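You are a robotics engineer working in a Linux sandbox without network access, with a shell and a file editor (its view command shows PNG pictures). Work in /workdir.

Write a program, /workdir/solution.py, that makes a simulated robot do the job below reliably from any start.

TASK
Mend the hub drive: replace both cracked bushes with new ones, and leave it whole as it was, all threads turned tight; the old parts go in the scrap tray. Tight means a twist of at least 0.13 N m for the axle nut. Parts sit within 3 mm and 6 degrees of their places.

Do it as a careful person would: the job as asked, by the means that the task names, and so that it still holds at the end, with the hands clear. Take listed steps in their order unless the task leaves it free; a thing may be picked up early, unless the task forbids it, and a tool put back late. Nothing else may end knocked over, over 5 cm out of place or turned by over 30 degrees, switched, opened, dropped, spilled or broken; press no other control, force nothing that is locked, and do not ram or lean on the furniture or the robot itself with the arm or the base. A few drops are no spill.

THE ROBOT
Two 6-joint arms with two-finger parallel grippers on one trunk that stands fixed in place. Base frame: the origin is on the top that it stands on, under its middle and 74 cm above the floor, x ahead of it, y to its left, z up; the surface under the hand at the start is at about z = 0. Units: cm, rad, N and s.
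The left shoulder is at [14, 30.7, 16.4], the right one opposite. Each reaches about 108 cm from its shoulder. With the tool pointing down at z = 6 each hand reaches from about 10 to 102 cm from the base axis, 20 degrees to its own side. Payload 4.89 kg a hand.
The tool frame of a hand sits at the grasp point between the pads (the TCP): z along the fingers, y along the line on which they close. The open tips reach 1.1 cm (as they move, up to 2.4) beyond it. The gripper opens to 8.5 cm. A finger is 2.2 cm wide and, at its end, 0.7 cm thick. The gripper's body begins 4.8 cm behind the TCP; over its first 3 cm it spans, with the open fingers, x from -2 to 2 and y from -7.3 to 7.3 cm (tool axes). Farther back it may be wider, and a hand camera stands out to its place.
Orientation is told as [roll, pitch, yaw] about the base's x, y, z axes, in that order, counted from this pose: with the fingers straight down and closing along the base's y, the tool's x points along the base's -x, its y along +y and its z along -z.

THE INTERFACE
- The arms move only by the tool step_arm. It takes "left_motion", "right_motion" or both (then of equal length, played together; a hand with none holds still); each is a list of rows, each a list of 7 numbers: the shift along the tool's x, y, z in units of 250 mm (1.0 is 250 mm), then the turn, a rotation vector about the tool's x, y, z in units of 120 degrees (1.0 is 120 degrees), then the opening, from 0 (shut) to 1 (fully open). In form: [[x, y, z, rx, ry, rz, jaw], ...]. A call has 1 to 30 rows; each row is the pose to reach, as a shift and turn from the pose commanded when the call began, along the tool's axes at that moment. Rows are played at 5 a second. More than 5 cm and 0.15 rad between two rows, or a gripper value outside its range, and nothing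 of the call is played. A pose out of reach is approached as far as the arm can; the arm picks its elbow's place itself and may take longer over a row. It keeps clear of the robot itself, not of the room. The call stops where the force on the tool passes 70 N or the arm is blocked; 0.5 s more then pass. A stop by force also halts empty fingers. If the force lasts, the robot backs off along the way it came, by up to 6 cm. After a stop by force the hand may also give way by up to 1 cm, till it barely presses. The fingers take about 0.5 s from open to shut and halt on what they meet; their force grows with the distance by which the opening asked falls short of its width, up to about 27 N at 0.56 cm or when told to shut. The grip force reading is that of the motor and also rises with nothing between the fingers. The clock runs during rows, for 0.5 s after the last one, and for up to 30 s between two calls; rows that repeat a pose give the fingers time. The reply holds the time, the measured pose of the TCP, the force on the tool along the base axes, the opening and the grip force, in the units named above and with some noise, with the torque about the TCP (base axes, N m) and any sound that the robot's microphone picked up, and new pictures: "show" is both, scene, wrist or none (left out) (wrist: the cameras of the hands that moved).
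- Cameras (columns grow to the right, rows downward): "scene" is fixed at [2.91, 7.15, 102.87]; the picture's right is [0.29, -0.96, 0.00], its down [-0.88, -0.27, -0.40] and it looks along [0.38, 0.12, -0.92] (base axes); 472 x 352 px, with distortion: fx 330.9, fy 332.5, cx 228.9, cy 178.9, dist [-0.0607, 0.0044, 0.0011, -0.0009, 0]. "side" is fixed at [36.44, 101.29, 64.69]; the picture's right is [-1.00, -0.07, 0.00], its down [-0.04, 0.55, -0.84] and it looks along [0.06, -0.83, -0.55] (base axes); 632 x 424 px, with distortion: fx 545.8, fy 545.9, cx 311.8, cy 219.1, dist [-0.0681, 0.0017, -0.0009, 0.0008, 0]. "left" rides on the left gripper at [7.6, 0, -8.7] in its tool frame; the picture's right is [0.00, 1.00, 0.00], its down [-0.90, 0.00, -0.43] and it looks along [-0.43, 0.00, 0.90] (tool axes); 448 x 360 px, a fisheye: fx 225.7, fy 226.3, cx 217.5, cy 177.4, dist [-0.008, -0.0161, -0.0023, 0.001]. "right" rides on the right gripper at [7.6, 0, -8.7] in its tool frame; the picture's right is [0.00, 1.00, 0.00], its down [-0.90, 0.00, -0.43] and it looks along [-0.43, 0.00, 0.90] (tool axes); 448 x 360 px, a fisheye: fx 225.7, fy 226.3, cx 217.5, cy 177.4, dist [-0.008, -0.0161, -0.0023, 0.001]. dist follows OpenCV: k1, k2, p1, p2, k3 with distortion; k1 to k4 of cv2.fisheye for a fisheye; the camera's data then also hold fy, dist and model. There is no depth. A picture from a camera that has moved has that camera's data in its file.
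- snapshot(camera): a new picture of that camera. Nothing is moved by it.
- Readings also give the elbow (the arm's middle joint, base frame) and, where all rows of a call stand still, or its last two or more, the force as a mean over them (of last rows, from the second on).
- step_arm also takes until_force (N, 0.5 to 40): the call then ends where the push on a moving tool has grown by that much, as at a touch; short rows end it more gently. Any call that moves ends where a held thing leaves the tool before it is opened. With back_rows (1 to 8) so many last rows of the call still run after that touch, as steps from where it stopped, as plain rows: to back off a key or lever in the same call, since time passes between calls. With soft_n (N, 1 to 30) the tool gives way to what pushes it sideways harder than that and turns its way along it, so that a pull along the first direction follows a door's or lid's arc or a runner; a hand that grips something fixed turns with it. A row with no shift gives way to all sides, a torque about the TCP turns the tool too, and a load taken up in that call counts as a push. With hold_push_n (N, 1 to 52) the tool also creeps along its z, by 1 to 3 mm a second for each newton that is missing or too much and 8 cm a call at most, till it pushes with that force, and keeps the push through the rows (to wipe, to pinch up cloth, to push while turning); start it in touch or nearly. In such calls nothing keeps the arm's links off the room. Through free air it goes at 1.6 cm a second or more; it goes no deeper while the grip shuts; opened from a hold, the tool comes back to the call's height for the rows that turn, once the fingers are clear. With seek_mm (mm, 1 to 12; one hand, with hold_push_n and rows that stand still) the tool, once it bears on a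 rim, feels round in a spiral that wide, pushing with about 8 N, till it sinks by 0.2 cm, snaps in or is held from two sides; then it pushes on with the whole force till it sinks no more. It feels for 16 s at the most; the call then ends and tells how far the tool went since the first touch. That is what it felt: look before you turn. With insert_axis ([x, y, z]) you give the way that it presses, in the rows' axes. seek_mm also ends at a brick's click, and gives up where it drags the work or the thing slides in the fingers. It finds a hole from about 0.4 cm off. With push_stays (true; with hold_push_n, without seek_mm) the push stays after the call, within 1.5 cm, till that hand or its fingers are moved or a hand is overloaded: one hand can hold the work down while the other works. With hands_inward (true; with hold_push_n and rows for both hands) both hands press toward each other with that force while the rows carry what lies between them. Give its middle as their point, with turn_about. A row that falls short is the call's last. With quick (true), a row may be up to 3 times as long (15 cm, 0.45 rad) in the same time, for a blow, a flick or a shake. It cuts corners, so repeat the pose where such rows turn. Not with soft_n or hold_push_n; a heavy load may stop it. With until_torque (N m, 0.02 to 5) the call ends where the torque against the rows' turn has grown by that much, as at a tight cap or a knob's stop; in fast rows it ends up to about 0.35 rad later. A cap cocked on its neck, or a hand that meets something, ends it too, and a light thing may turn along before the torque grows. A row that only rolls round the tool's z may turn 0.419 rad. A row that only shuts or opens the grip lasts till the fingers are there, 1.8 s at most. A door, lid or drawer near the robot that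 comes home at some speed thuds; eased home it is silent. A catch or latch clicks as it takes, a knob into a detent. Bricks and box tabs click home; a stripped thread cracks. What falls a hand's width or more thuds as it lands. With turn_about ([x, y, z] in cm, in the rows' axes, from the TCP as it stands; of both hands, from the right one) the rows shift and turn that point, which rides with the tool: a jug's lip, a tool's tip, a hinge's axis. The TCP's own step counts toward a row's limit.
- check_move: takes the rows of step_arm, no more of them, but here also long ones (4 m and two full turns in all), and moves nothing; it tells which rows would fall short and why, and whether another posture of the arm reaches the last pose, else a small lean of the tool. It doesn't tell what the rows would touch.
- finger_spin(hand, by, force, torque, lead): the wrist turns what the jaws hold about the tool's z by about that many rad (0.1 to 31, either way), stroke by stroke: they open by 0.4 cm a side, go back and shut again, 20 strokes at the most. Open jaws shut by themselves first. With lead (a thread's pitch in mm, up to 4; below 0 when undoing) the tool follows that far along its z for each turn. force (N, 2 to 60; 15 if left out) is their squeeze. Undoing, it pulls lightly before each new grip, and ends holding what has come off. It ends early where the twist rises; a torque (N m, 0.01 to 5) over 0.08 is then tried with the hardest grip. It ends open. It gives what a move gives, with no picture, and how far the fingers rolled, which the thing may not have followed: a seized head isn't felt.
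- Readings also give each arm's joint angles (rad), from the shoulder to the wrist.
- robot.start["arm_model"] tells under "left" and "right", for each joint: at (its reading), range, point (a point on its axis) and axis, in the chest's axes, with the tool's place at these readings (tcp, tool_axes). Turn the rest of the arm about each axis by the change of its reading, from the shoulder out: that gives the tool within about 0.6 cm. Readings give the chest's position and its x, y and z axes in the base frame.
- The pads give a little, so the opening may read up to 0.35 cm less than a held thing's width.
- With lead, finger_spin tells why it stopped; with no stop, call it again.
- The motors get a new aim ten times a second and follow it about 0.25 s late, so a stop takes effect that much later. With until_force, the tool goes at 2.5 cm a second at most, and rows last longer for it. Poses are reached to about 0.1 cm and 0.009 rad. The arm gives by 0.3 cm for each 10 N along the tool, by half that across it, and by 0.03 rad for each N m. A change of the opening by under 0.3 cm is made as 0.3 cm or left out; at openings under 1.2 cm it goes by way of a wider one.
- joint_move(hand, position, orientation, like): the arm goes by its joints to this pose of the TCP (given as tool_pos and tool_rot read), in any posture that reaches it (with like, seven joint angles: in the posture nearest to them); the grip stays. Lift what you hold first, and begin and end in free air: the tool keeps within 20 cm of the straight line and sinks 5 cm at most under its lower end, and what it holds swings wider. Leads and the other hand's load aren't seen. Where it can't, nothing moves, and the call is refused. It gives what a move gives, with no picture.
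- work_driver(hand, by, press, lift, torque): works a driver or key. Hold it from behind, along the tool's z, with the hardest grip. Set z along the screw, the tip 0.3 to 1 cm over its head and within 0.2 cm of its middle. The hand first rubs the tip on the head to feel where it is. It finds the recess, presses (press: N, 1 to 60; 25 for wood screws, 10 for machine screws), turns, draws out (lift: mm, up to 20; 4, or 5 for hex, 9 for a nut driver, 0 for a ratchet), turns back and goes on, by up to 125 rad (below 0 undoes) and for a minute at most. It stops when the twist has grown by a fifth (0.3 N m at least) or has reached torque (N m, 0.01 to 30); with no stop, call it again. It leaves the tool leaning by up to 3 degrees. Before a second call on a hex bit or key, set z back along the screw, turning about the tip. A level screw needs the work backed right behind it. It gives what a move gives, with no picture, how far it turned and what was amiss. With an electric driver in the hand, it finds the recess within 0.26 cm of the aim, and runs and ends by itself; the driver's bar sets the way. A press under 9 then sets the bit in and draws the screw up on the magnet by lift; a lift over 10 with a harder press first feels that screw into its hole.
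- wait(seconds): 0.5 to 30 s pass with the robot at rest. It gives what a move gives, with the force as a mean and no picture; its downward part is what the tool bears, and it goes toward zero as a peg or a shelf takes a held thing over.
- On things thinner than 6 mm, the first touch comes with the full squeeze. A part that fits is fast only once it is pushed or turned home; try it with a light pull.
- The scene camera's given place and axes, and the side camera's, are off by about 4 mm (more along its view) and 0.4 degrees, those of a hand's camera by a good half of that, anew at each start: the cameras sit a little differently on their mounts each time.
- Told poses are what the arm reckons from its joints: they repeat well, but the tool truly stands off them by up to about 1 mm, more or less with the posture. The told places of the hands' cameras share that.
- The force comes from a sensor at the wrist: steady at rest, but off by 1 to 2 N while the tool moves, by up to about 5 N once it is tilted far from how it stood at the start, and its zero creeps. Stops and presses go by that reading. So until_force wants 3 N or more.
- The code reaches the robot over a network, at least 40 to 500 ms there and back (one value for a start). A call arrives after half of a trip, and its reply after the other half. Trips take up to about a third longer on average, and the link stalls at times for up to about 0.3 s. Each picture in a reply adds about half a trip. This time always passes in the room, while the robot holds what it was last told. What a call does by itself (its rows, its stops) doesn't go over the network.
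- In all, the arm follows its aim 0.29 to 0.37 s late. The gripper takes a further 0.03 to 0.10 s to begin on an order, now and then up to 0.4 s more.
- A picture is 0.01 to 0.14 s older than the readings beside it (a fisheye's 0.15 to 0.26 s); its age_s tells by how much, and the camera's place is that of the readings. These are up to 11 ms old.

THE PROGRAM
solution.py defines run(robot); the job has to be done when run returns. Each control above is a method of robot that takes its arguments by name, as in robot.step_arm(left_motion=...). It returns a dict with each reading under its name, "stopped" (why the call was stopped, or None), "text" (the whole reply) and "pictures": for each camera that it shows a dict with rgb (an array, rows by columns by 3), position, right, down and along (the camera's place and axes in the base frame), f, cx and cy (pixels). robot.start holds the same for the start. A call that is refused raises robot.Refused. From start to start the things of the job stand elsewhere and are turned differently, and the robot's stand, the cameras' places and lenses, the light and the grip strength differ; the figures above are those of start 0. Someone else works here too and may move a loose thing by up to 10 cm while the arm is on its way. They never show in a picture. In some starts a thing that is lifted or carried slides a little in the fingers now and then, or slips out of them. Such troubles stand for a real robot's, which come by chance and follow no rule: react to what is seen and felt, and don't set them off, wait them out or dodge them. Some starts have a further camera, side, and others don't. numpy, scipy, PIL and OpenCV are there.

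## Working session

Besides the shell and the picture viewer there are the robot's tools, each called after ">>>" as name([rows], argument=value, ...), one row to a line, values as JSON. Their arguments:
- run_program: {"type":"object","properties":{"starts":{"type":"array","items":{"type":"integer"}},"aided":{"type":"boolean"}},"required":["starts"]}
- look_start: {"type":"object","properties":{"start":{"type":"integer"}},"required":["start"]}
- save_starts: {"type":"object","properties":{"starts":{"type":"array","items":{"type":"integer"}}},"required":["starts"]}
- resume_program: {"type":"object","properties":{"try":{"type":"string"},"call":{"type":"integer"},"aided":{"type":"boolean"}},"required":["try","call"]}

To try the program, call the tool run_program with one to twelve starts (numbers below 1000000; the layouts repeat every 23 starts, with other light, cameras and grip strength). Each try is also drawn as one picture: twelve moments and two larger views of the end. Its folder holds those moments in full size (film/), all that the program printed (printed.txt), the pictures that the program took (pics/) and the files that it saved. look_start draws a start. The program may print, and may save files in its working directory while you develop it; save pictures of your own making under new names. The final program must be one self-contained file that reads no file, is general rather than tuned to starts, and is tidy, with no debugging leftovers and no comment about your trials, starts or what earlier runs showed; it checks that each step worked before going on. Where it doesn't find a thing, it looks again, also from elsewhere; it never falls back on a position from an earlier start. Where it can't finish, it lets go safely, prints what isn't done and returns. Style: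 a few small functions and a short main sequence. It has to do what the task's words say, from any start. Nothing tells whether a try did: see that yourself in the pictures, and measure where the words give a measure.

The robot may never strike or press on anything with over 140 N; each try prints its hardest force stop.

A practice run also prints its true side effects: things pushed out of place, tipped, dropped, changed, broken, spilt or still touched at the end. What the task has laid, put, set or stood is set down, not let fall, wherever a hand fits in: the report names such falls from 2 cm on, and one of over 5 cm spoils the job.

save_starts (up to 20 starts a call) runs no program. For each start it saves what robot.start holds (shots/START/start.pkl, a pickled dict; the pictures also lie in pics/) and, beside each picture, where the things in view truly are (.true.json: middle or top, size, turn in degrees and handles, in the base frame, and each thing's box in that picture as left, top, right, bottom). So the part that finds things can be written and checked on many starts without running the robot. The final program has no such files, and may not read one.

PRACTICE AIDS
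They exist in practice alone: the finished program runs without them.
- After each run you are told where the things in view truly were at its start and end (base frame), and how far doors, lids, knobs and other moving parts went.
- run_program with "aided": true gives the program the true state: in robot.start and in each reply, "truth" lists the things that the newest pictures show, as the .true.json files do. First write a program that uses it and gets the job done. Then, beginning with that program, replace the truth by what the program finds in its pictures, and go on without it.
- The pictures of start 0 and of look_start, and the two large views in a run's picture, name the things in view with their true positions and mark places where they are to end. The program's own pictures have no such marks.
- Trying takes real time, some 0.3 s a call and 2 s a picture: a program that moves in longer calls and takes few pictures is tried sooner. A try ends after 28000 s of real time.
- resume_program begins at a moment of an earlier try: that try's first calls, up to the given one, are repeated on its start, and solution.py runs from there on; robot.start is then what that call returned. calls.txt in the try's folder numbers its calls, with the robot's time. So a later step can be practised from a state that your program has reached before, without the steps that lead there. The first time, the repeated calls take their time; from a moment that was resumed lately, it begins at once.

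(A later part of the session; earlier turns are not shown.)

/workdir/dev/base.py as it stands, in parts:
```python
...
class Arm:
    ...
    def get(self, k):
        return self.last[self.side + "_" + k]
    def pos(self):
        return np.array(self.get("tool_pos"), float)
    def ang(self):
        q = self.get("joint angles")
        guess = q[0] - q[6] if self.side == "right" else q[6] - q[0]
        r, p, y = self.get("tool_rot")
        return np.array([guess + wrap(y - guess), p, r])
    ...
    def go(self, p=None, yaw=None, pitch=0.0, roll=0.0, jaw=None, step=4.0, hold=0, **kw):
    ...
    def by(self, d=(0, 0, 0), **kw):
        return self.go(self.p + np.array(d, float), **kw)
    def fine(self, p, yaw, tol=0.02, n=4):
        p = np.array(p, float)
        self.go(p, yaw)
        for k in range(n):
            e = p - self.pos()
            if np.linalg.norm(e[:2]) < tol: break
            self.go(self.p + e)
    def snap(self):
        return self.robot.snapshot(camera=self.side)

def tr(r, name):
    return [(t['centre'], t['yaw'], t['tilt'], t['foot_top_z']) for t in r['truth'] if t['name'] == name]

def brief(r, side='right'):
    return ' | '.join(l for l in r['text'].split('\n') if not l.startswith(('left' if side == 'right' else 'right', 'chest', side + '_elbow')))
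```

>>> resume_program(try="010_start0", call=142, aided=true)

```text
start 0: the program ran to its end; ended at 527 s after 83 calls; force stops 0; side effects: rh bush1 is still touched; picture: runs/011_start0/film.png
truly, at the start (base frame, cm): new bush middle [30.5, 18.4, 1.2], turned -96.0 degrees; new bush middle [18.3, 2.8, 1.2], turned -157.0 degrees; chain sprocket middle [31.5, 8.0, 9.5], turned -90.0 degrees; axle spacer middle [31.5, 8.0, 11.9], turned -90.0 degrees; axle nut middle [31.5, 8.0, 13.2], turned -90.0 degrees; scrap top [30.7, 29.4, 0.4], turned -103.0 degrees; leaflet middle [58.8, 9.2, 13.3], turned -87.0 degrees
truly, at the end (base frame, cm): new bush middle [30.5, 18.4, 1.2], turned -96.0 degrees; new bush middle [33.7, 5.5, 9.5], turned -114.0 degrees; new bush middle [29.0, 10.5, 7.9], turned -90.0 degrees; new bush middle [29.0, 5.5, 7.9], turned -90.0 degrees; chain sprocket middle [32.9, -23.0, 1.8], turned -90.0 degrees; axle spacer middle [28.0, -12.1, 0.7], turned -90.0 degrees; axle nut middle [36.0, -12.0, 0.7], turned -90.0 degrees; cracked bush middle [30.8, 26.4, 1.6], turned -135.0 degrees; cracked bush middle [34.0, 10.6, 8.0], turned -89.0 degrees; scrap top [30.7, 29.4, 0.4], turned -103.0 degrees; leaflet middle [58.8, 9.2, 13.3], turned -87.0 degrees; scrap tray middle [30.7, 29.4, 1.8], turned -103.0 degrees; blue plug middle [39.4, -36.6, 0.7], turned -90.0 degrees
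0.05, -0.05)
right 483 [34.0, 5.48, 12.28] [0.005, -0.001, 2.356] F [0.6, 0.3, -0.3] T [-0.04, 0.1, 0.0] gap 2.2 26.5  
right 486 [34.0, 5.47, 12.02] [0.004, -0.001, 2.356] F [1.1, 0.4, -0.4] T [-0.07, 0.06, 0.02] gap 2.2 27.0 stopped in row 8 (right hand): the force on the tool changed by as much as was asked; the commanded pose now lies on the row's line, as far along as t 
offset (0.1, -0.05)
right 491 [33.98, 5.49, 12.26] [0.005, -0.001, 2.356] F [1.1, 0.0, -0.3] T [0.0, 0.18, 0.01] gap 2.2 26.8  
right 493 [34.0, 5.5, 12.05] [0.005, -0.001, 2.356] F [-0.1, 0.0, -0.5] T [-0.01, -0.02, 0.02] gap 2.2 26.6 stopped in row 7 (right hand): the force on the tool changed by as much as was asked; the commanded pose now lies on the row's line, as far along as t 
offset (0.15, -0.05)
right 499 [34.08, 5.45, 12.32] [0.005, -0.001, 2.356] F [0.4, 0.4, -0.3] T [-0.07, 0.07, 0.0] gap 2.2 27.0  
right 502 [34.07, 5.45, 11.95] [0.005, -0.001, 2.356] F [-0.2, 0.3, 0.0] T [-0.07, -0.06, 0.01] gap 2.2 26.4 stopped in row 10 (right hand): the force on the tool changed by as much as was asked; the commanded pose now lies on the row's line, as far along as  
offset (-0.05, -0.05)
right 508 [33.93, 5.52, 12.18] [0.005, -0.001, 2.356] F [0.3, 0.0, -0.1] T [-0.01, 0.06, 0.02] gap 2.2 27.0  
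right 510 [33.92, 5.53, 12.06] [0.005, -0.001, 2.356] F [0.9, 0.4, -0.1] T [-0.05, 0.14, 0.02] gap 2.2 26.7 stopped in row 8 (right hand): the force on the tool changed by as much as was asked; the commanded pose now lies on the row's line, as far along as t 
offset (-0.1, -0.05)
right 516 [33.82, 5.5, 12.24] [0.005, -0.001, 2.356] F [0.2, 0.0, -0.3] T [0.0, 0.04, 0.01] gap 2.2 26.7  
right 518 [33.82, 5.5, 12.05] [0.005, -0.001, 2.356] F [0.1, 0.1, 0.9] T [-0.02, 0.03, 0.01] gap 2.2 26.5 stopped in row 7 (right hand): the force on the tool changed by as much as was asked; the commanded pose now lies on the row's line, as far along as t 
offset (-0.15, -0.05)
right 524 [33.83, 5.43, 12.28] [0.005, -0.001, 2.356] F [0.6, 0.3, -0.3] T [-0.06, 0.09, -0.01] gap 2.2 26.8  
right 526 [33.82, 5.43, 12.06] [0.005, -0.001, 2.356] F [0.7, 0.8, 0.4] T [-0.11, 0.1, 0.01] gap 2.2 26.9 stopped in row 8 (right hand): the force on the tool changed by as much as was asked; the commanded pose now lies on the row's line, as far along as t 
[([30.5, 18.4, 1.2], -96.0, 0, [0.0, 2.4]), ([33.7, 5.5, 9.4], -114.0, 1, [8.2, 10.7]), ([29.0, 10.5, 7.9], -90.0, 0, [6.7, 9.1]), ([29.0, 5.5, 7.9], -90.0, 0, [6.7, 9.1])]
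```

```bash
cd /workdir; cut -c1-160 runs/011_start0/printed.txt
```

```text
offset (0, 0)
right 432 [34.03, 5.61, 12.29] [0.005, -0.001, 2.356] F [0.4, 0.2, 0.4] T [-0.03, 0.07, 0.02] gap 2.2 26.8  
right 434 [33.95, 5.5, 12.21] [0.005, -0.001, 2.356] F [0.2, -0.3, 0.8] T [0.02, 0.05, 0.02] gap 2.2 26.9  
right 434 [33.93, 5.51, 12.2] [0.005, -0.001, 2.356] F [0.2, -0.2, 1.0] T [0.02, 0.05, 0.02] gap 2.2 27.0  
right 436 [34.04, 5.55, 12.32] [0.005, -0.001, 2.356] F [0.2, -0.2, 0.3] T [0.02, 0.04, 0.01] gap 2.2 27.3  
right 436 [33.92, 5.52, 12.31] [0.005, -0.001, 2.356] F [0.4, 0.0, 0.7] T [-0.01, 0.08, 0.02] gap 2.2 26.8  
right 436 [33.92, 5.52, 12.31] [0.005, -0.001, 2.356] F [0.4, 0.0, 0.7] T [-0.01, 0.08, 0.02] gap 2.2 26.8  
right 439 [33.95, 5.49, 12.06] [0.005, -0.001, 2.356] F [0.6, -0.2, 1.4] T [0.02, 0.07, 0.01] gap 2.2 26.8 stopped in row 8 (right hand): the force on the tool 
offset (0, -0.05)
right 441 [34.02, 5.54, 12.21] [0.005, -0.001, 2.356] F [0.2, 0.2, 0.2] T [-0.05, 0.05, 0.01] gap 2.2 26.8  
right 442 [33.9, 5.5, 12.3] [0.005, -0.001, 2.356] F [0.1, 0.3, -0.1] T [-0.05, 0.03, 0.01] gap 2.2 27.0  
right 443 [34.02, 5.45, 12.22] [0.005, -0.001, 2.356] F [0.3, 0.5, -0.7] T [-0.07, 0.05, 0.01] gap 2.2 27.2  
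right 444 [34.02, 5.46, 12.31] [0.005, -0.001, 2.356] F [0.3, 0.6, -0.4] T [-0.1, 0.06, 0.02] gap 2.2 27.2  
right 445 [33.92, 5.53, 12.18] [0.005, -0.001, 2.356] F [0.1, 0.8, -0.4] T [-0.13, 0.03, 0.02] gap 2.2 27.4  
right 445 [33.92, 5.53, 12.18] [0.005, -0.001, 2.356] F [0.1, 0.8, -0.4] T [-0.13, 0.03, 0.02] gap 2.2 27.4  
right 446 [33.93, 5.52, 12.06] [0.005, -0.001, 2.356] F [0.0, 0.6, 0.3] T [-0.1, 0.01, 0.01] gap 2.2 27.3 stopped in row 5 (right hand): the force on the tool c
offset (0, -0.1)
right 452 [33.94, 5.42, 12.19] [0.005, -0.001, 2.356] F [0.2, 0.5, 0.1] T [-0.09, 0.03, 0.01] gap 2.2 26.5  
right 454 [33.96, 5.42, 12.08] [0.005, -0.001, 2.356] F [0.6, 0.2, 0.4] T [-0.05, 0.09, 0.03] gap 2.2 27.2 stopped in row 7 (right hand): the force on the tool 
offset (0, -0.15)
right 460 [34.05, 5.34, 12.28] [0.005, -0.001, 2.356] F [0.6, 0.3, 0.1] T [-0.07, 0.1, 0.01] gap 2.2 26.7  
right 463 [34.05, 5.35, 11.9] [0.005, -0.001, 2.356] F [1.1, 0.3, -0.2] T [-0.08, 0.12, 0.03] gap 2.2 27.1 stopped in row 11 (right hand): the force on the tool
offset (0, -0.2)
right 469 [33.98, 5.25, 12.19] [0.004, -0.001, 2.356] F [0.0, 0.3, 0.9] T [-0.06, 0.02, 0.02] gap 2.2 26.8  
right 471 [34.01, 5.28, 11.91] [0.004, -0.001, 2.356] F [1.4, 0.3, 0.2] T [-0.09, 0.09, 0.03] gap 2.2 26.9 stopped in row 9 (right hand): the force on the tool 
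offset (0, 0.05)
right 475 [33.99, 5.57, 12.23] [0.005, -0.001, 2.356] F [0.9, -0.3, -0.5] T [0.02, 0.13, 0.02] gap 2.2 26.4  
right 477 [33.99, 5.58, 12.05] [0.005, -0.001, 2.356] F [1.2, -0.4, 0.1] T [0.02, 0.19, 0.03] gap 2.2 27.2 stopped in row 6 (right hand): the force on the tool 
offset (0.05, -0.05)
right 483 [34.0, 5.48, 12.28] [0.005, -0.001, 2.356] F [0.6, 0.3, -0.3] T [-0.04, 0.1, 0.0] gap 2.2 26.5  
right 486 [34.0, 5.47, 12.02] [0.004, -0.001, 2.356] F [1.1, 0.4, -0.4] T [-0.07, 0.06, 0.02] gap 2.2 27.0 stopped in row 8 (right hand): the force on the tool 
offset (0.1, -0.05)
right 491 [33.98, 5.49, 12.26] [0.005, -0.001, 2.356] F [1.1, 0.0, -0.3] T [0.0, 0.18, 0.01] gap 2.2 26.8  
right 493 [34.0, 5.5, 12.05] [0.005, -0.001, 2.356] F [-0.1, 0.0, -0.5] T [-0.01, -0.02, 0.02] gap 2.2 26.6 stopped in row 7 (right hand): the force on the tool
offset (0.15, -0.05)
right 499 [34.08, 5.45, 12.32] [0.005, -0.001, 2.356] F [0.4, 0.4, -0.3] T [-0.07, 0.07, 0.0] gap 2.2 27.0  
right 502 [34.07, 5.45, 11.95] [0.005, -0.001, 2.356] F [-0.2, 0.3, 0.0] T [-0.07, -0.06, 0.01] gap 2.2 26.4 stopped in row 10 (right hand): the force on the to
offset (-0.05, -0.05)
right 508 [33.93, 5.52, 12.18] [0.005, -0.001, 2.356] F [0.3, 0.0, -0.1] T [-0.01, 0.06, 0.02] gap 2.2 27.0  
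right 510 [33.92, 5.53, 12.06] [0.005, -0.001, 2.356] F [0.9, 0.4, -0.1] T [-0.05, 0.14, 0.02] gap 2.2 26.7 stopped in row 8 (right hand): the force on the tool
offset (-0.1, -0.05)
right 516 [33.82, 5.5, 12.24] [0.005, -0.001, 2.356] F [0.2, 0.0, -0.3] T [0.0, 0.04, 0.01] gap 2.2 26.7  
right 518 [33.82, 5.5, 12.05] [0.005, -0.001, 2.356] F [0.1, 0.1, 0.9] T [-0.02, 0.03, 0.01] gap 2.2 26.5 stopped in row 7 (right hand): the force on the tool c
offset (-0.15, -0.05)
right 524 [33.83, 5.43, 12.28] [0.005, -0.001, 2.356] F [0.6, 0.3, -0.3] T [-0.06, 0.09, -0.01] gap 2.2 26.8  
right 526 [33.82, 5.43, 12.06] [0.005, -0.001, 2.356] F [0.7, 0.8, 0.4] T [-0.11, 0.1, 0.01] gap 2.2 26.9 stopped in row 8 (right hand): the force on the tool c
[([30.5, 18.4, 1.2], -96.0, 0, [0.0, 2.4]), ([33.7, 5.5, 9.4], -114.0, 1, [8.2, 10.7]), ([29.0, 10.5, 7.9], -90.0, 0, [6.7, 9.1]), ([29.0, 5.5, 7.9], -90.0, 0, 
```

```bash
cd /workdir; sed -i 's/self.go(self.p + e)/self.go(self.p + 0.5 * e)/' dev/base.py; cat dev/base.py > solution.py; cat >> solution.py <<'EOF'

def run(robot):
    R = Arm(robot, 'right')
    b = np.array([31.5+2.475, 8-2.475]); yaw = 2.356
    R.fine([*(b + (0, 0.03)), 12.15], yaw)
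    r = R.go(hold=3, hold_push_n=15, seek_mm=4)
    print(brief(r))
    print(tr(R.snap(), 'new bush'))
    R.by(jaw=0.42)
    print(tr(R.snap(), 'new bush'))
    R.by([0, 0, 3]); R.by(jaw=0)
    R.go([*b, 11.8])
    R.by([0, 0, -0.8], step=0.1, until_force=15)
    R.go([*b, 18]); R.by(jaw=0.42)
    b = np.array([31.5+2.475, 8+2.475]); yaw = 0.785
    R.go([*b, 18], yaw)
    R.go([*b, 13], yaw); R.snap()
    R.go([*b, 10.6], yaw)
    R.by(jaw=0); R.by([0, 0, 2], step=0.3); R.go([*b, 18])
    R.go([31.5, 32, 18], 1.57)
    R.go([31.5, 32, 5], 1.57)
    R.by([0, 0, -2], step=0.2, until_force=3)
    R.by(jaw=0.42); print(tr(R.snap(), 'cracked bush'))
    R.go([31.5, 32, 18], 1.57)
    R.go([30.5, 18.4, 18], 1.57)
    R.snap()
EOF
```

```text
(no output)
```

>>> resume_program(try="010_start0", call=142, aided=true)

```text
start 0: the program ran to its end; ended at 473 s after 30 calls; force stops 0; side effects: none; picture: runs/012_start0/film.png
truly, at the start (base frame, cm): new bush middle [30.5, 18.4, 1.2], turned -96.0 degrees; new bush middle [18.3, 2.8, 1.2], turned -157.0 degrees; chain sprocket middle [31.5, 8.0, 9.5], turned -90.0 degrees; axle spacer middle [31.5, 8.0, 11.9], turned -90.0 degrees; axle nut middle [31.5, 8.0, 13.2], turned -90.0 degrees; scrap top [30.7, 29.4, 0.4], turned -103.0 degrees; leaflet middle [58.8, 9.2, 13.3], turned -87.0 degrees
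truly, at the end (base frame, cm): new bush middle [30.5, 18.4, 1.2], turned -96.0 degrees; new bush middle [34.2, 5.3, 8.7], turned -118.0 degrees; new bush middle [29.0, 10.5, 7.9], turned -90.0 degrees; new bush middle [29.0, 5.5, 7.9], turned -90.0 degrees; chain sprocket middle [32.9, -23.0, 1.8], turned -90.0 degrees; axle spacer middle [28.0, -12.1, 0.7], turned -90.0 degrees; axle nut middle [36.0, -12.0, 0.7], turned -90.0 degrees; cracked bush middle [30.8, 26.4, 1.6], turned -135.0 degrees; cracked bush middle [31.5, 32.1, 1.6], turned -45.0 degrees; scrap top [30.7, 29.4, 0.4], turned -103.0 degrees; scrap tray middle [30.7, 29.4, 1.8], turned -103.0 degrees; leaflet middle [58.8, 9.2, 13.3], turned -87.0 degrees
6.0, 0, [0.0, 2.4]), ([34.2, 5.3, 8.7], -119.0, 29, [6.9, 10.5]), ([29.0, 10.5, 7.9], -90.0, 0, [6.7, 9.1]), ([29.0, 5.5, 7.9], -90.0, 0, [6.7, 9.1])]
right 446 [34.47, 5.05, 14.14] [0.01, 0.009, 2.382] F [0.9, 0.0, -0.3] T [-0.03, 0.14, 0.01] gap 3.6 0.1  
right 447 [34.48, 5.06, 14.16] [0.01, 0.009, 2.382] F [0.95, 0.24, -0.47] T [-0.07, 0.13, 0.01] gap 0.0 21.8  
right 448 [34.1, 5.43, 12.63] [0.009, 0.012, 2.382] F [-0.1, -7.0, 20.4] T [-0.22, 0.13, 0.04] gap 0.0 17.4  
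right 450 [34.01, 5.51, 12.54] [0.007, 0.009, 2.382] F [0.7, 1.0, 4.4] T [-0.06, -0.06, 0.01] gap 0.0 17.8 stopped in row 6 (right hand): the force on the tool changed by as much as was asked; the commanded pose now lies on the row's line, as far along as t 
right 451 [33.93, 5.36, 17.86] [0.01, 0.009, 2.382] F [1.0, 0.7, -0.7] T [-0.11, 0.18, 0.0] gap 0.0 21.4  
right 452 [33.93, 5.37, 17.86] [0.01, 0.009, 2.382] F [0.82, 0.65, -0.85] T [-0.09, 0.14, 0.0] gap 3.6 0.0  
right 455 [33.97, 10.3, 17.88] [-0.004, 0.0, 0.786] F [0.7, -0.1, 0.1] T [-0.01, 0.11, 0.02] gap 3.6 0.1  
right 456 [34.0, 10.35, 12.88] [-0.003, 0.0, 0.787] F [0.6, 0.5, -0.3] T [-0.08, 0.11, 0.03] gap 3.6 0.2  
right 458 [33.98, 10.32, 10.47] [-0.003, 0.0, 0.787] F [0.5, 0.2, -0.4] T [-0.04, 0.09, 0.02] gap 3.6 0.2  
right 459 [33.95, 10.32, 10.52] [-0.002, 0.0, 0.787] F [-0.49, 0.63, 0.19] T [0.05, 0.07, 0.01] gap 2.15 26.5  
right 461 [34.0, 10.3, 12.48] [-0.003, 0.0, 0.787] F [1.1, 0.7, -0.2] T [-0.12, 0.18, 0.01] gap 2.15 26.9  
right 462 [34.0, 10.3, 17.85] [-0.003, 0.0, 0.787] F [0.6, -0.1, -0.2] T [0.01, 0.11, 0.0] gap 2.15 26.6  
right 464 [31.44, 31.89, 17.87] [0.004, 0.0, 1.567] F [0.3, 0.7, -0.1] T [-0.12, 0.06, 0.01] gap 2.15 27.2  
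right 466 [31.53, 31.88, 4.88] [0.002, -0.002, 1.565] F [0.8, 0.3, 0.4] T [-0.06, 0.13, 0.04] gap 2.15 26.5  
right 468 [31.52, 31.83, 4.06] [0.004, -0.002, 1.565] F [0.8, 0.7, 1.0] T [-0.06, 0.1, 0.02] gap 2.15 26.4 stopped in row 7 (right hand): the force on the tool changed by as much as was asked; the commanded pose now lies on the row's line, as far along as t 
right 469 [31.52, 31.83, 4.06] [0.004, -0.002, 1.565] F [0.64, 0.66, 0.47] T [-0.1, 0.09, 0.03] gap 3.6 0.0  
[([30.8, 26.4, 1.6], -135.0, 0, [0.4, 2.8]), ([31.5, 32.1, 1.6], -45.0, 0, [0.4, 2.8])]
right 471 [31.48, 31.83, 18.07] [0.002, -0.002, 1.565] F [-0.4, 1.2, -0.3] T [-0.19, -0.05, 0.0] gap 3.6 0.1  
right 472 [30.51, 18.2, 18.0] [0.002, -0.004, 1.565] F [-0.1, 0.7, -0.9] T [-0.11, 0.01, 0.01] gap 3.55 0.1
```

```bash
cd /workdir; head -12 runs/012_start0/printed.txt | cut -c1-700; tail -n +13 runs/012_start0/printed.txt | cut -c1-200; tail -2 runs/012_start0/calls.txt
```

```text
right 432 [34.01, 5.66, 12.19] [0.005, -0.001, 2.356] F [0.3, 0.2, 0.5] T [-0.04, 0.07, 0.02] gap 2.2 26.8  
right 434 [34.02, 5.57, 12.19] [0.005, -0.001, 2.356] F [0.3, -0.3, 0.2] T [0.03, 0.06, 0.02] gap 2.2 26.9  
right 434 [33.94, 5.53, 12.1] [0.005, -0.001, 2.356] F [0.3, 0.1, 0.8] T [-0.04, 0.06, 0.02] gap 2.2 26.9  
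right 435 [33.95, 5.53, 12.11] [0.005, -0.001, 2.356] F [0.4, 0.2, 0.9] T [-0.05, 0.07, 0.02] gap 2.2 26.9  
right 436 [33.95, 5.54, 12.21] [0.005, -0.001, 2.356] F [0.2, 0.1, 0.9] T [-0.02, 0.04, 0.02] gap 2.2 26.1  
right 443 [34.48, 5.09, 11.16] [0.01, 0.009, 2.382] F [1.6, -2.21, 8.55] T [-0.12, -0.04, 0.03] gap 2.15 26.7 stopped in row 4 (right hand): it sank and bears again, or is held from two sides; the commanded pose is now the measured one 
time_s: 443.1 | right_tool_pos: [34.48, 5.09, 11.16] | right_tool_rot: [0.01, 0.009, 2.382] | right_wrist_force: [-0.3, 1.2, 0.3] | right_mean force: [1.6, -2.21, 8.55] | right_ft_torque: [-0.12, -0.04, 0.03] | right_finger_gap: 2.15 | right_grip_force: 26.7 | right_joint angles: [0.785, 0.265, 0.0, 1.899, 2.155, 1.58, -1.597] | right joints allow a turn about the tool's z of: [4.538, -1.396] | the right tool went since the first touch: [0.49, -0.43, -0.86] | stopped in row 4 (right hand): it sank and bears again, or is held from two sides; the commanded pose is now the measured one
[([30.5, 18.4, 1.2], -96.0, 0, [0.0, 2.4]), ([34.2, 5.3, 8.6], -119.0, 30, [6.8, 10.4]), ([29.0, 10.5, 7.9], -90.0, 0, [6.7, 9.1]), ([29.0, 5.5, 7.9], -90.0, 0, [6.7, 9.1])]
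right 444 [34.48, 5.09, 11.16] [0.01, 0.009, 2.382] F [-0.35, 0.71, 0.05] T [-0.12, -0.03, 0.03] gap 3.6 0.0  
[([30.5, 18.4, 1.2], -96.0, 0, [0.0, 2.4]), ([34.2, 5.3, 8.7], -119.0, 29, [6.9, 10.5]), ([29.0, 10.5, 7.9], -90.0, 0, [6.7, 9.1]), ([29.0, 5.5, 7.9], -90.0, 0, [6.7, 9.1])]
right 446 [34.47, 5.05, 14.14] [0.01, 0.009, 2.382] F [0.9, 0.0, -0.3] T [-0.03, 0.14, 0.01] gap 3.6 0.1  
right 447 [34.48, 5.06, 14.16] [0.01, 0.009, 2.382] F [0.95, 0.24, -0.47] T [-0.07, 0.13, 0.01] gap 0.0 21.8  
right 448 [34.1, 5.43, 12.63] [0.009, 0.012, 2.382] F [-0.1, -7.0, 20.4] T [-0.22, 0.13, 0.04] gap 0.0 17.4  
right 450 [34.01, 5.51, 12.54] [0.007, 0.009, 2.382] F [0.7, 1.0, 4.4] T [-0.06, -0.06, 0.01] gap 0.0 17.8 stopped in row 6 (right hand): the force on the tool changed by as much as was asked; the com
right 451 [33.93, 5.36, 17.86] [0.01, 0.009, 2.382] F [1.0, 0.7, -0.7] T [-0.11, 0.18, 0.0] gap 0.0 21.4  
right 452 [33.93, 5.37, 17.86] [0.01, 0.009, 2.382] F [0.82, 0.65, -0.85] T [-0.09, 0.14, 0.0] gap 3.6 0.0  
right 455 [33.97, 10.3, 17.88] [-0.004, 0.0, 0.786] F [0.7, -0.1, 0.1] T [-0.01, 0.11, 0.02] gap 3.6 0.1  
right 456 [34.0, 10.35, 12.88] [-0.003, 0.0, 0.787] F [0.6, 0.5, -0.3] T [-0.08, 0.11, 0.03] gap 3.6 0.2  
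right 458 [33.98, 10.32, 10.47] [-0.003, 0.0, 0.787] F [0.5, 0.2, -0.4] T [-0.04, 0.09, 0.02] gap 3.6 0.2  
right 459 [33.95, 10.32, 10.52] [-0.002, 0.0, 0.787] F [-0.49, 0.63, 0.19] T [0.05, 0.07, 0.01] gap 2.15 26.5  
right 461 [34.0, 10.3, 12.48] [-0.003, 0.0, 0.787] F [1.1, 0.7, -0.2] T [-0.12, 0.18, 0.01] gap 2.15 26.9  
right 462 [34.0, 10.3, 17.85] [-0.003, 0.0, 0.787] F [0.6, -0.1, -0.2] T [0.01, 0.11, 0.0] gap 2.15 26.6  
right 464 [31.44, 31.89, 17.87] [0.004, 0.0, 1.567] F [0.3, 0.7, -0.1] T [-0.12, 0.06, 0.01] gap 2.15 27.2  
right 466 [31.53, 31.88, 4.88] [0.002, -0.002, 1.565] F [0.8, 0.3, 0.4] T [-0.06, 0.13, 0.04] gap 2.15 26.5  
right 468 [31.52, 31.83, 4.06] [0.004, -0.002, 1.565] F [0.8, 0.7, 1.0] T [-0.06, 0.1, 0.02] gap 2.15 26.4 stopped in row 7 (right hand): the force on the tool changed by as much as was asked; the com
right 469 [31.52, 31.83, 4.06] [0.004, -0.002, 1.565] F [0.64, 0.66, 0.47] T [-0.1, 0.09, 0.03] gap 3.6 0.0  
[([30.8, 26.4, 1.6], -135.0, 0, [0.4, 2.8]), ([31.5, 32.1, 1.6], -45.0, 0, [0.4, 2.8])]
right 471 [31.48, 31.83, 18.07] [0.002, -0.002, 1.565] F [-0.4, 1.2, -0.3] T [-0.19, -0.05, 0.0] gap 3.6 0.1  
right 472 [30.51, 18.2, 18.0] [0.002, -0.004, 1.565] F [-0.1, 0.7, -0.9] T [-0.11, 0.01, 0.01] gap 3.55 0.1  
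171 472.3 s step_arm
172 472.4 s snapshot
```

```bash
cd /workdir; cat dev/base.py > solution.py; cat >> solution.py <<'EOF'

def run(robot):
    R = Arm(robot, 'right'); R.quiet = True
    R.go([34, 5.5, 25], 0); R.go([34, 5.5, 20], 0)
    def t(d, **kw):
        t0 = R.last['time_s']
        R.by(d, **kw)
        print(d, kw, np.round(R.pos() - R.p, 2), np.round(R.ang() - R.a, 3), round(R.last['time_s'] - t0, 1))
    for k in range(2): t((0, 0, 0))
    for d in (0.02, 0.02, 0.02, 0.05, -0.02, -0.02, -0.02, -0.05, 0.1, -0.1): t((d, 0, 0))
    for d in (0.02, 0.02, 0.02, 0.05, -0.02, -0.02, -0.02, -0.05, 0.1, -0.1): t((0, d, 0))
    for d in (-0.3, -0.3, -0.3, -0.3): t((0, 0, d), step=0.1)
    for d in (0.02, 0.02, -0.02, -0.02): t((d, 0, -0.2), step=0.1)
    for d in (2, -2, 2, -2): t((0, 0, d))
    for d in (2, -2, 2, -2): t((0, 0, d), hold=6)
    for d in (1, -1, 1, -1): t((0, 0, d), step=0.1)
    for d in (1, -1, 1, -1): t((0, 0, d), step=0.1, until_force=5)
EOF
```

```text
(no output)
```

>>> run_program(starts=[0,1])

```text
start 0: the program ran to its end; ended at 71 s after 48 calls; force stops 0; side effects: none; picture: runs/013_start0/film.png
truly, at the start (base frame, cm): new bush middle [30.5, 18.4, 1.2], turned -96.0 degrees; new bush middle [18.3, 2.8, 1.2], turned -157.0 degrees; chain sprocket middle [31.5, 8.0, 9.5], turned -90.0 degrees; axle spacer middle [31.5, 8.0, 11.9], turned -90.0 degrees; axle nut middle [31.5, 8.0, 13.2], turned -90.0 degrees; scrap top [30.7, 29.4, 0.4], turned -103.0 degrees; leaflet middle [58.8, 9.2, 13.3], turned -87.0 degrees
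truly, at the end (base frame, cm): new bush middle [30.5, 18.4, 1.2], turned -96.0 degrees; new bush middle [18.3, 2.8, 1.2], turned -157.0 degrees; chain sprocket middle [31.5, 8.0, 9.5], turned -90.0 degrees; axle spacer middle [31.5, 8.0, 11.9], turned -90.0 degrees; axle nut middle [31.5, 8.0, 13.2], turned -90.0 degrees; scrap top [30.7, 29.4, 0.4], turned -103.0 degrees; leaflet middle [58.8, 9.2, 13.3], turned -87.0 degrees; scrap tray middle [30.7, 29.4, 1.8], turned -103.0 degrees

(0.02, 0, 0) {} [-0.05 -0.04  0.02] [0. 0. 0.] 1.0
(0.02, 0, 0) {} [-0.07 -0.04  0.02] [0. 0. 0.] 1.0
(0.02, 0, 0) {} [-0.    0.    0.03] [0. 0. 0.] 0.9
(0.05, 0, 0) {} [-0.05  0.    0.02] [0. 0. 0.] 1.0
(-0.02, 0, 0) {} [-0.03  0.    0.02] [0. 0. 0.] 1.0
(-0.02, 0, 0) {} [-0.01  0.    0.02] [0. 0. 0.] 1.0
(-0.02, 0, 0) {} [0.01 0.   0.02] [0. 0. 0.] 1.0
(-0.05, 0, 0) {} [-0.03 -0.04 -0.01] [0. 0. 0.] 0.9
(0.1, 0, 0) {} [-0.03  0.01  0.02] [0. 0. 0.] 1.0
(-0.1, 0, 0) {} [-0.06 -0.03 -0.01] [0. 0. 0.] 1.0
(0, 0.02, 0) {} [-0.06 -0.05  0.  ] [0. 0. 0.] 1.0
(0, 0.02, 0) {} [-0.06 -0.07  0.  ] [0. 0. 0.] 1.0
(0, 0.02, 0) {} [-0.08 -0.01  0.  ] [0. 0. 0.] 1.0
(0, 0.05, 0) {} [-0.09 -0.05 -0.01] [0. 0. 0.] 0.9
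(0, -0.02, 0) {} [-0.09 -0.03  0.  ] [0. 0. 0.] 1.0
(0, -0.02, 0) {} [-0.08 -0.01 -0.01] [0. 0. 0.] 1.0
(0, -0.02, 0) {} [-0.08  0.01 -0.01] [0. 0. 0.] 1.0
(0, -0.05, 0) {} [-0.04 -0.04 -0.01] [0. 0. 0.] 1.0
(0, 0.1, 0) {} [0.02 0.   0.01] [0. 0. 0.] 0.9
(0, -0.1, 0) {} [-0.06 -0.02 -0.03] [0. 0. 0.] 1.0
(0, 0, -0.3) {'step': 0.1} [-0.06 -0.03  0.  ] [0. 0. 0.] 1.4
(0, 0, -0.3) {'step': 0.1} [-0.06 -0.02 -0.01] [0. 0. 0.] 1.4
(0, 0, -0.3) {'step': 0.1} [-0.05 -0.01  0.  ] [0. 0. 0.] 1.4
(0, 0, -0.3) {'step': 0.1} [-0.04  0.   -0.02] [0. 0. 0.] 1.5
(0.02, 0, -0.2) {'step': 0.1} [ 0.01 -0.01  0.  ] [0. 0. 0.] 1.4
(0.02, 0, -0.2) {'step': 0.1} [-0.05  0.    0.03] [0. 0. 0.] 1.3
(-0.02, 0, -0.2) {'step': 0.1} [-0.03  0.    0.05] [0. 0. 0.] 1.4
(-0.02, 0, -0.2) {'step': 0.1} [0.   0.02 0.02] [0. 0. 0.] 1.4
(0, 0, 2) {} [-0.02 -0.02 -0.01] [0. 0. 0.] 1.0
(0, 0, -2) {} [-0.02  0.01 -0.01] [0. 0. 0.] 1.0
(0, 0, 2) {} [-0.03 -0.04 -0.04] [0. 0. 0.] 0.9
(0, 0, -2) {} [-0.03  0.   -0.02] [0. 0. 0.] 1.0
(0, 0, 2) {'hold': 6} [-0.06 -0.02  0.06] [0. 0. 0.] 2.2
(0, 0, -2) {'hold': 6} [-0.04 -0.03  0.02] [0. 0. 0.] 2.2
(0, 0, 2) {'hold': 6} [-0.03 -0.02  0.01] [0. 0. 0.] 2.1
(0, 0, -2) {'hold': 6} [-0.03 -0.02  0.  ] [0. 0. 0.] 2.2
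(0, 0, 1) {'step': 0.1} [-0.02  0.    0.03] [0. 0. 0.] 2.8
(0, 0, -1) {'step': 0.1} [-0.05 -0.02  0.04] [0. 0. 0.] 2.8
(0, 0, 1) {'step': 0.1} [-0.05 -0.01 -0.01] [0. 0. 0.] 2.8
(0, 0, -1) {'step': 0.1} [-0.06  0.    0.02] [0. 0. 0.] 2.8
(0, 0, 1) {'step': 0.1, 'until_force': 5} [-0.03 -0.02  0.05] [0. 0. 0.] 2.8
(0, 0, -1) {'step': 0.1, 'until_force': 5} [-0.04  0.    0.04] [0. 0. 0.] 2.7
(0, 0, 1) {'step': 0.1, 'until_force': 5} [-0.05  0.    0.  ] [0. 0. 0.] 2.8
(0, 0, -1) {'step': 0.1, 'until_force': 5} [-0.06  0.    0.01] [0. 0. 0.] 2.8

start 1: the program ran to its end; ended at 70 s after 48 calls; force stops 0; side effects: none; picture: runs/013_start1/film.png
truly, at the start (base frame, cm): new bush middle [22.4, -8.3, 1.2], turned 107.0 degrees; new bush middle [36.6, 3.0, 1.2], turned -161.0 degrees; chain sprocket middle [31.5, 18.0, 9.5], turned -90.0 degrees; axle spacer middle [31.5, 18.0, 11.9], turned -90.0 degrees; axle nut middle [31.5, 18.0, 13.2], turned -90.0 degrees; scrap top [11.1, 13.9, 0.4], turned -47.0 degrees; leaflet middle [56.8, 9.2, 13.3], turned -102.0 degrees; scrap tray middle [11.1, 13.9, 1.8], turned -47.0 degrees
truly, at the end (base frame, cm): new bush middle [22.4, -8.3, 1.2], turned 107.0 degrees; new bush middle [36.6, 3.0, 1.2], turned -161.0 degrees; chain sprocket middle [31.5, 18.0, 9.5], turned -90.0 degrees; axle spacer middle [31.5, 18.0, 11.9], turned -90.0 degrees; axle nut middle [31.5, 18.0, 13.2], turned -90.0 degrees; scrap top [11.1, 13.9, 0.4], turned -47.0 degrees; leaflet middle [56.8, 9.2, 13.3], turned -102.0 degrees; scrap tray middle [11.1, 13.9, 1.8], turned -47.0 degrees; blue plug middle [39.4, -26.6, 0.7], turned -90.0 degrees; blue lead middle [28.6, -29.0, 0.3]; blue plug middle [39.4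, -31.4, 0.7], turned -90.0 degrees
.001  0.   ] 0.9
(0.1, 0, 0) {} [-0.06  0.05  0.01] [ 0.002 -0.001  0.   ] 1.0
(-0.1, 0, 0) {} [-0.04  0.04 -0.02] [ 0.002 -0.001  0.   ] 1.0
(0, 0.02, 0) {} [-0.04  0.02 -0.01] [ 0.002 -0.001  0.   ] 1.0
(0, 0.02, 0) {} [-0.04  0.   -0.01] [0.002 0.001 0.   ] 1.0
(0, 0.02, 0) {} [-0.04 -0.02 -0.01] [ 0.002 -0.001  0.   ] 0.9
(0, 0.05, 0) {} [-0.06  0.02  0.  ] [ 0.002 -0.001  0.   ] 1.0
(0, -0.02, 0) {} [-0.06  0.04  0.  ] [ 0.002 -0.001  0.   ] 1.0
(0, -0.02, 0) {} [-0.06  0.06  0.  ] [ 0.002 -0.001  0.   ] 1.0
(0, -0.02, 0) {} [-0.06  0.08  0.  ] [ 0.002 -0.001  0.   ] 1.0
(0, -0.05, 0) {} [-0.06  0.02 -0.03] [0.002 0.001 0.   ] 1.0
(0, 0.1, 0) {} [-0.06  0.02 -0.01] [ 0.002 -0.001  0.   ] 1.0
(0, -0.1, 0) {} [-0.04  0.02 -0.03] [0.002 0.001 0.   ] 0.9
(0, 0, -0.3) {'step': 0.1} [-0.05  0.03 -0.04] [0.002 0.001 0.   ] 1.4
(0, 0, -0.3) {'step': 0.1} [-0.04  0.04  0.  ] [ 0.002 -0.001  0.   ] 1.4
(0, 0, -0.3) {'step': 0.1} [-0.04  0.04  0.  ] [ 0.002 -0.001  0.   ] 1.4
(0, 0, -0.3) {'step': 0.1} [-0.04  0.06 -0.01] [0.002 0.001 0.   ] 1.3
(0.02, 0, -0.2) {'step': 0.1} [-0.07  0.05 -0.01] [0.002 0.001 0.   ] 1.4
(0.02, 0, -0.2) {'step': 0.1} [0.01 0.05 0.02] [0.002 0.001 0.   ] 1.4
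(-0.02, 0, -0.2) {'step': 0.1} [-0.03  0.05 -0.01] [ 0.002 -0.001  0.   ] 1.4
(-0.02, 0, -0.2) {'step': 0.1} [-0.06  0.06  0.  ] [ 0.002 -0.001  0.   ] 1.3
(0, 0, 2) {} [-0.04  0.09 -0.01] [ 0.002 -0.001  0.   ] 1.0
(0, 0, -2) {} [-0.05  0.06 -0.04] [0.002 0.001 0.   ] 1.0
(0, 0, 2) {} [-0.04  0.07  0.02] [ 0.002 -0.001  0.   ] 1.0
(0, 0, -2) {} [-0.06  0.06 -0.01] [0.002 0.001 0.   ] 1.0
(0, 0, 2) {'hold': 6} [-0.05  0.04 -0.04] [0.002 0.001 0.   ] 2.1
(0, 0, -2) {'hold': 6} [-0.07  0.07 -0.01] [ 0.002 -0.001  0.   ] 2.2
(0, 0, 2) {'hold': 6} [-0.1   0.04 -0.02] [0.002 0.001 0.   ] 2.2
(0, 0, -2) {'hold': 6} [-0.09  0.03 -0.02] [ 0.002 -0.001  0.   ] 2.2
(0, 0, 1) {'step': 0.1} [-0.03  0.06  0.  ] [ 0.002 -0.001  0.   ] 2.8
(0, 0, -1) {'step': 0.1} [-0.05  0.05 -0.06] [0.002 0.001 0.   ] 2.7
(0, 0, 1) {'step': 0.1} [-0.05  0.05 -0.01] [ 0.002 -0.001  0.   ] 2.8
(0, 0, -1) {'step': 0.1} [-0.07  0.04  0.04] [0.002 0.001 0.   ] 2.8
(0, 0, 1) {'step': 0.1, 'until_force': 5} [-0.07  0.07 -0.05] [ 0.002 -0.001  0.   ] 2.8
(0, 0, -1) {'step': 0.1, 'until_force': 5} [-0.05  0.06  0.05] [0.002 0.001 0.   ] 2.8
(0, 0, 1) {'step': 0.1, 'until_force': 5} [-0.04  0.07 -0.03] [ 0.002 -0.001  0.   ] 2.8
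(0, 0, -1) {'step': 0.1, 'until_force': 5} [-0.03  0.06  0.02] [ 0.002 -0.001  0.   ] 2.8
```

```bash
cd /workdir; ls runs | tail -2; paste <(cut -c1-110 runs/013_start0/printed.txt) <(sed 's/.*} //' runs/014_start1/printed.txt)
```

```text
013_start0
013_start1
(0, 0, 0) {} [-0.03 -0.04  0.02] [0. 0. 0.] 1.0	
(0, 0, 0) {} [-0.03 -0.04  0.02] [0. 0. 0.] 1.0	
(0.02, 0, 0) {} [-0.05 -0.04  0.02] [0. 0. 0.] 1.0	
(0.02, 0, 0) {} [-0.07 -0.04  0.02] [0. 0. 0.] 1.0	
(0.02, 0, 0) {} [-0.    0.    0.03] [0. 0. 0.] 0.9	
(0.05, 0, 0) {} [-0.05  0.    0.02] [0. 0. 0.] 1.0	
(-0.02, 0, 0) {} [-0.03  0.    0.02] [0. 0. 0.] 1.0	
(-0.02, 0, 0) {} [-0.01  0.    0.02] [0. 0. 0.] 1.0	
(-0.02, 0, 0) {} [0.01 0.   0.02] [0. 0. 0.] 1.0	
(-0.05, 0, 0) {} [-0.03 -0.04 -0.01] [0. 0. 0.] 0.9	
(0.1, 0, 0) {} [-0.03  0.01  0.02] [0. 0. 0.] 1.0	
(-0.1, 0, 0) {} [-0.06 -0.03 -0.01] [0. 0. 0.] 1.0	
(0, 0.02, 0) {} [-0.06 -0.05  0.  ] [0. 0. 0.] 1.0	
(0, 0.02, 0) {} [-0.06 -0.07  0.  ] [0. 0. 0.] 1.0	
(0, 0.02, 0) {} [-0.08 -0.01  0.  ] [0. 0. 0.] 1.0	
(0, 0.05, 0) {} [-0.09 -0.05 -0.01] [0. 0. 0.] 0.9	
(0, -0.02, 0) {} [-0.09 -0.03  0.  ] [0. 0. 0.] 1.0	
(0, -0.02, 0) {} [-0.08 -0.01 -0.01] [0. 0. 0.] 1.0	
(0, -0.02, 0) {} [-0.08  0.01 -0.01] [0. 0. 0.] 1.0	
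(0, -0.05, 0) {} [-0.04 -0.04 -0.01] [0. 0. 0.] 1.0	
(0, 0.1, 0) {} [0.02 0.   0.01] [0. 0. 0.] 0.9	
(0, -0.1, 0) {} [-0.06 -0.02 -0.03] [0. 0. 0.] 1.0	
(0, 0, -0.3) {'step': 0.1} [-0.06 -0.03  0.  ] [0. 0. 0.] 1.4	
(0, 0, -0.3) {'step': 0.1} [-0.06 -0.02 -0.01] [0. 0. 0.] 1.4	
(0, 0, -0.3) {'step': 0.1} [-0.05 -0.01  0.  ] [0. 0. 0.] 1.4	
(0, 0, -0.3) {'step': 0.1} [-0.04  0.   -0.02] [0. 0. 0.] 1.5	
(0.02, 0, -0.2) {'step': 0.1} [ 0.01 -0.01  0.  ] [0. 0. 0.] 1.4	
(0.02, 0, -0.2) {'step': 0.1} [-0.05  0.    0.03] [0. 0. 0.] 1.3	
(-0.02, 0, -0.2) {'step': 0.1} [-0.03  0.    0.05] [0. 0. 0.] 1.4	
(-0.02, 0, -0.2) {'step': 0.1} [0.   0.02 0.02] [0. 0. 0.] 1.4	
(0, 0, 2) {} [-0.02 -0.02 -0.01] [0. 0. 0.] 1.0	
(0, 0, -2) {} [-0.02  0.01 -0.01] [0. 0. 0.] 1.0	
(0, 0, 2) {} [-0.03 -0.04 -0.04] [0. 0. 0.] 0.9	
(0, 0, -2) {} [-0.03  0.   -0.02] [0. 0. 0.] 1.0	
(0, 0, 2) {'hold': 6} [-0.06 -0.02  0.06] [0. 0. 0.] 2.2	
(0, 0, -2) {'hold': 6} [-0.04 -0.03  0.02] [0. 0. 0.] 2.2	
(0, 0, 2) {'hold': 6} [-0.03 -0.02  0.01] [0. 0. 0.] 2.1	
(0, 0, -2) {'hold': 6} [-0.03 -0.02  0.  ] [0. 0. 0.] 2.2	
(0, 0, 1) {'step': 0.1} [-0.02  0.    0.03] [0. 0. 0.] 2.8	
(0, 0, -1) {'step': 0.1} [-0.05 -0.02  0.04] [0. 0. 0.] 2.8	
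(0, 0, 1) {'step': 0.1} [-0.05 -0.01 -0.01] [0. 0. 0.] 2.8	
(0, 0, -1) {'step': 0.1} [-0.06  0.    0.02] [0. 0. 0.] 2.8	
(0, 0, 1) {'step': 0.1, 'until_force': 5} [-0.03 -0.02  0.05] [0. 0. 0.] 2.8	
(0, 0, -1) {'step': 0.1, 'until_force': 5} [-0.04  0.    0.04] [0. 0. 0.] 2.7	
(0, 0, 1) {'step': 0.1, 'until_force': 5} [-0.05  0.    0.  ] [0. 0. 0.] 2.8	
(0, 0, -1) {'step': 0.1, 'until_force': 5} [-0.06  0.    0.01] [0. 0. 0.] 2.8	sed: can't read runs/014_start1/printed.txt: No such file or directory
```

```bash
cd /workdir; cat dev/base.py > solution.py; cat >> solution.py <<'EOF'

def probe(R, xy, yaw, ztouch, depth, force, spacing=0.1):
    offs = [(0, 0)] + [(spacing*math.cos(a), spacing*math.sin(a)) for a in np.arange(6)*math.pi/3] + [(1.8*spacing*math.cos(a), 1.8*spacing*math.sin(a)) for a in np.arange(12)*math.pi/6]
    for d in offs:
        R.quiet = True
        R.fine([*(np.array(xy) + d), ztouch + 0.2], yaw, tol=0.045, n=2)
        R.quiet = False
        print('probe', np.round(d, 2), end=' ')
        R.by([0, 0, -0.2 - depth], step=0.1, until_force=force)
        if R.pos()[2] < ztouch - 0.3: return True
        R.quiet = True
        R.go([*R.p[:2], ztouch + 0.2])
    R.quiet = False

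def cross(R, xy, yaw, z, jaw):
    R.go([*xy, z + 4], yaw - 1.57, jaw=jaw)
    R.fine([*xy, z], yaw - 1.57, tol=0.05, n=2)
    R.by(jaw=0); R.by(jaw=jaw)
    R.fine([*xy, z], yaw, tol=0.04, n=2)
    R.by(jaw=0)
    return R.pos()[2]

def run(robot):
    R = Arm(robot, 'right')
    b = np.array([34.2, 5.3]); yaw = 2.356
    R.go([*b, 18], yaw); R.go([*b, 13], yaw); R.snap(); R.go([*b, 10.7], yaw)
    R.by(jaw=0); R.by([0, 0, 2], step=0.3); R.go([*b, 18]); print(tr(R.snap(), 'new bush'))
    R.go([20, 0, 18], yaw); R.go([20, 0, 5.2], yaw)
    R.by([0, 0, -2.5], step=0.2, until_force=3)
    R.by(jaw=0.5); s = R.snap(); print(tr(s, 'new bush'))
    for near, b, yaw in (((20, 0), (33.975, 5.525), 2.356), ((30.5, 18.4), (33.975, 10.475), 0.785)):
        R.go([*R.p[:2], 18]); R.go([*near, 18])
        xy = min((t[0][:2] for t in tr(R.snap(), 'new bush')), key=lambda c: np.hypot(c[0] - near[0], c[1] - near[1]))
        z = cross(R, xy, 1.57 if near[1] < 5 else 3.14, 3.2, 0.45) if near[1] < 5 else None
        if z is None:
            R.go([*xy, 18], 0 + 1.57); R.fine([*xy, 3.2], 1.57, tol=0.04, n=2); R.by(jaw=0); z = R.pos()[2]
        R.go([*xy, 18]); R.go([*b, 18], yaw); R.go([*b, 13], yaw); R.snap()
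        ok = probe(R, b, yaw, z + 8.0, 0.6, 7)
        print(ok, tr(R.snap(), 'new bush'))
        R.by(jaw=0.42); R.by([0, 0, 2.5]); R.by(jaw=0)
        R.go([*b, 12.4])
        for k in range(7):
            R.by([0, 0, -0.2], step=0.1, hold=2)
            if R.get('wrist_force')[2] > 15: break
        R.go([*b, 18]); R.by(jaw=0.42)
        print(tr(R.snap(), 'new bush'))
    R.go([32.93, -23.03, 18], 0, jaw=0.7); R.go([32.93, -23.03, 8], 0); R.fine([32.93, -23.03, 4.72], 0, tol=0.04, n=2)
    R.by(jaw=0); z = R.pos()[2]
    R.go([32.93, -23.03, 20], step=2); R.go([31.5, 8, 20], step=2); R.snap()
    print(probe(R, (31.55, 7.95), 0, z + 12.0, 1.5, 8), tr(R.snap(), 'chain sprocket'))
    R.by([0, 0, -3.2], step=0.15, until_force=8)
    print(tr(R.snap(), 'chain sprocket'))
EOF
```

```text
(no output)
```

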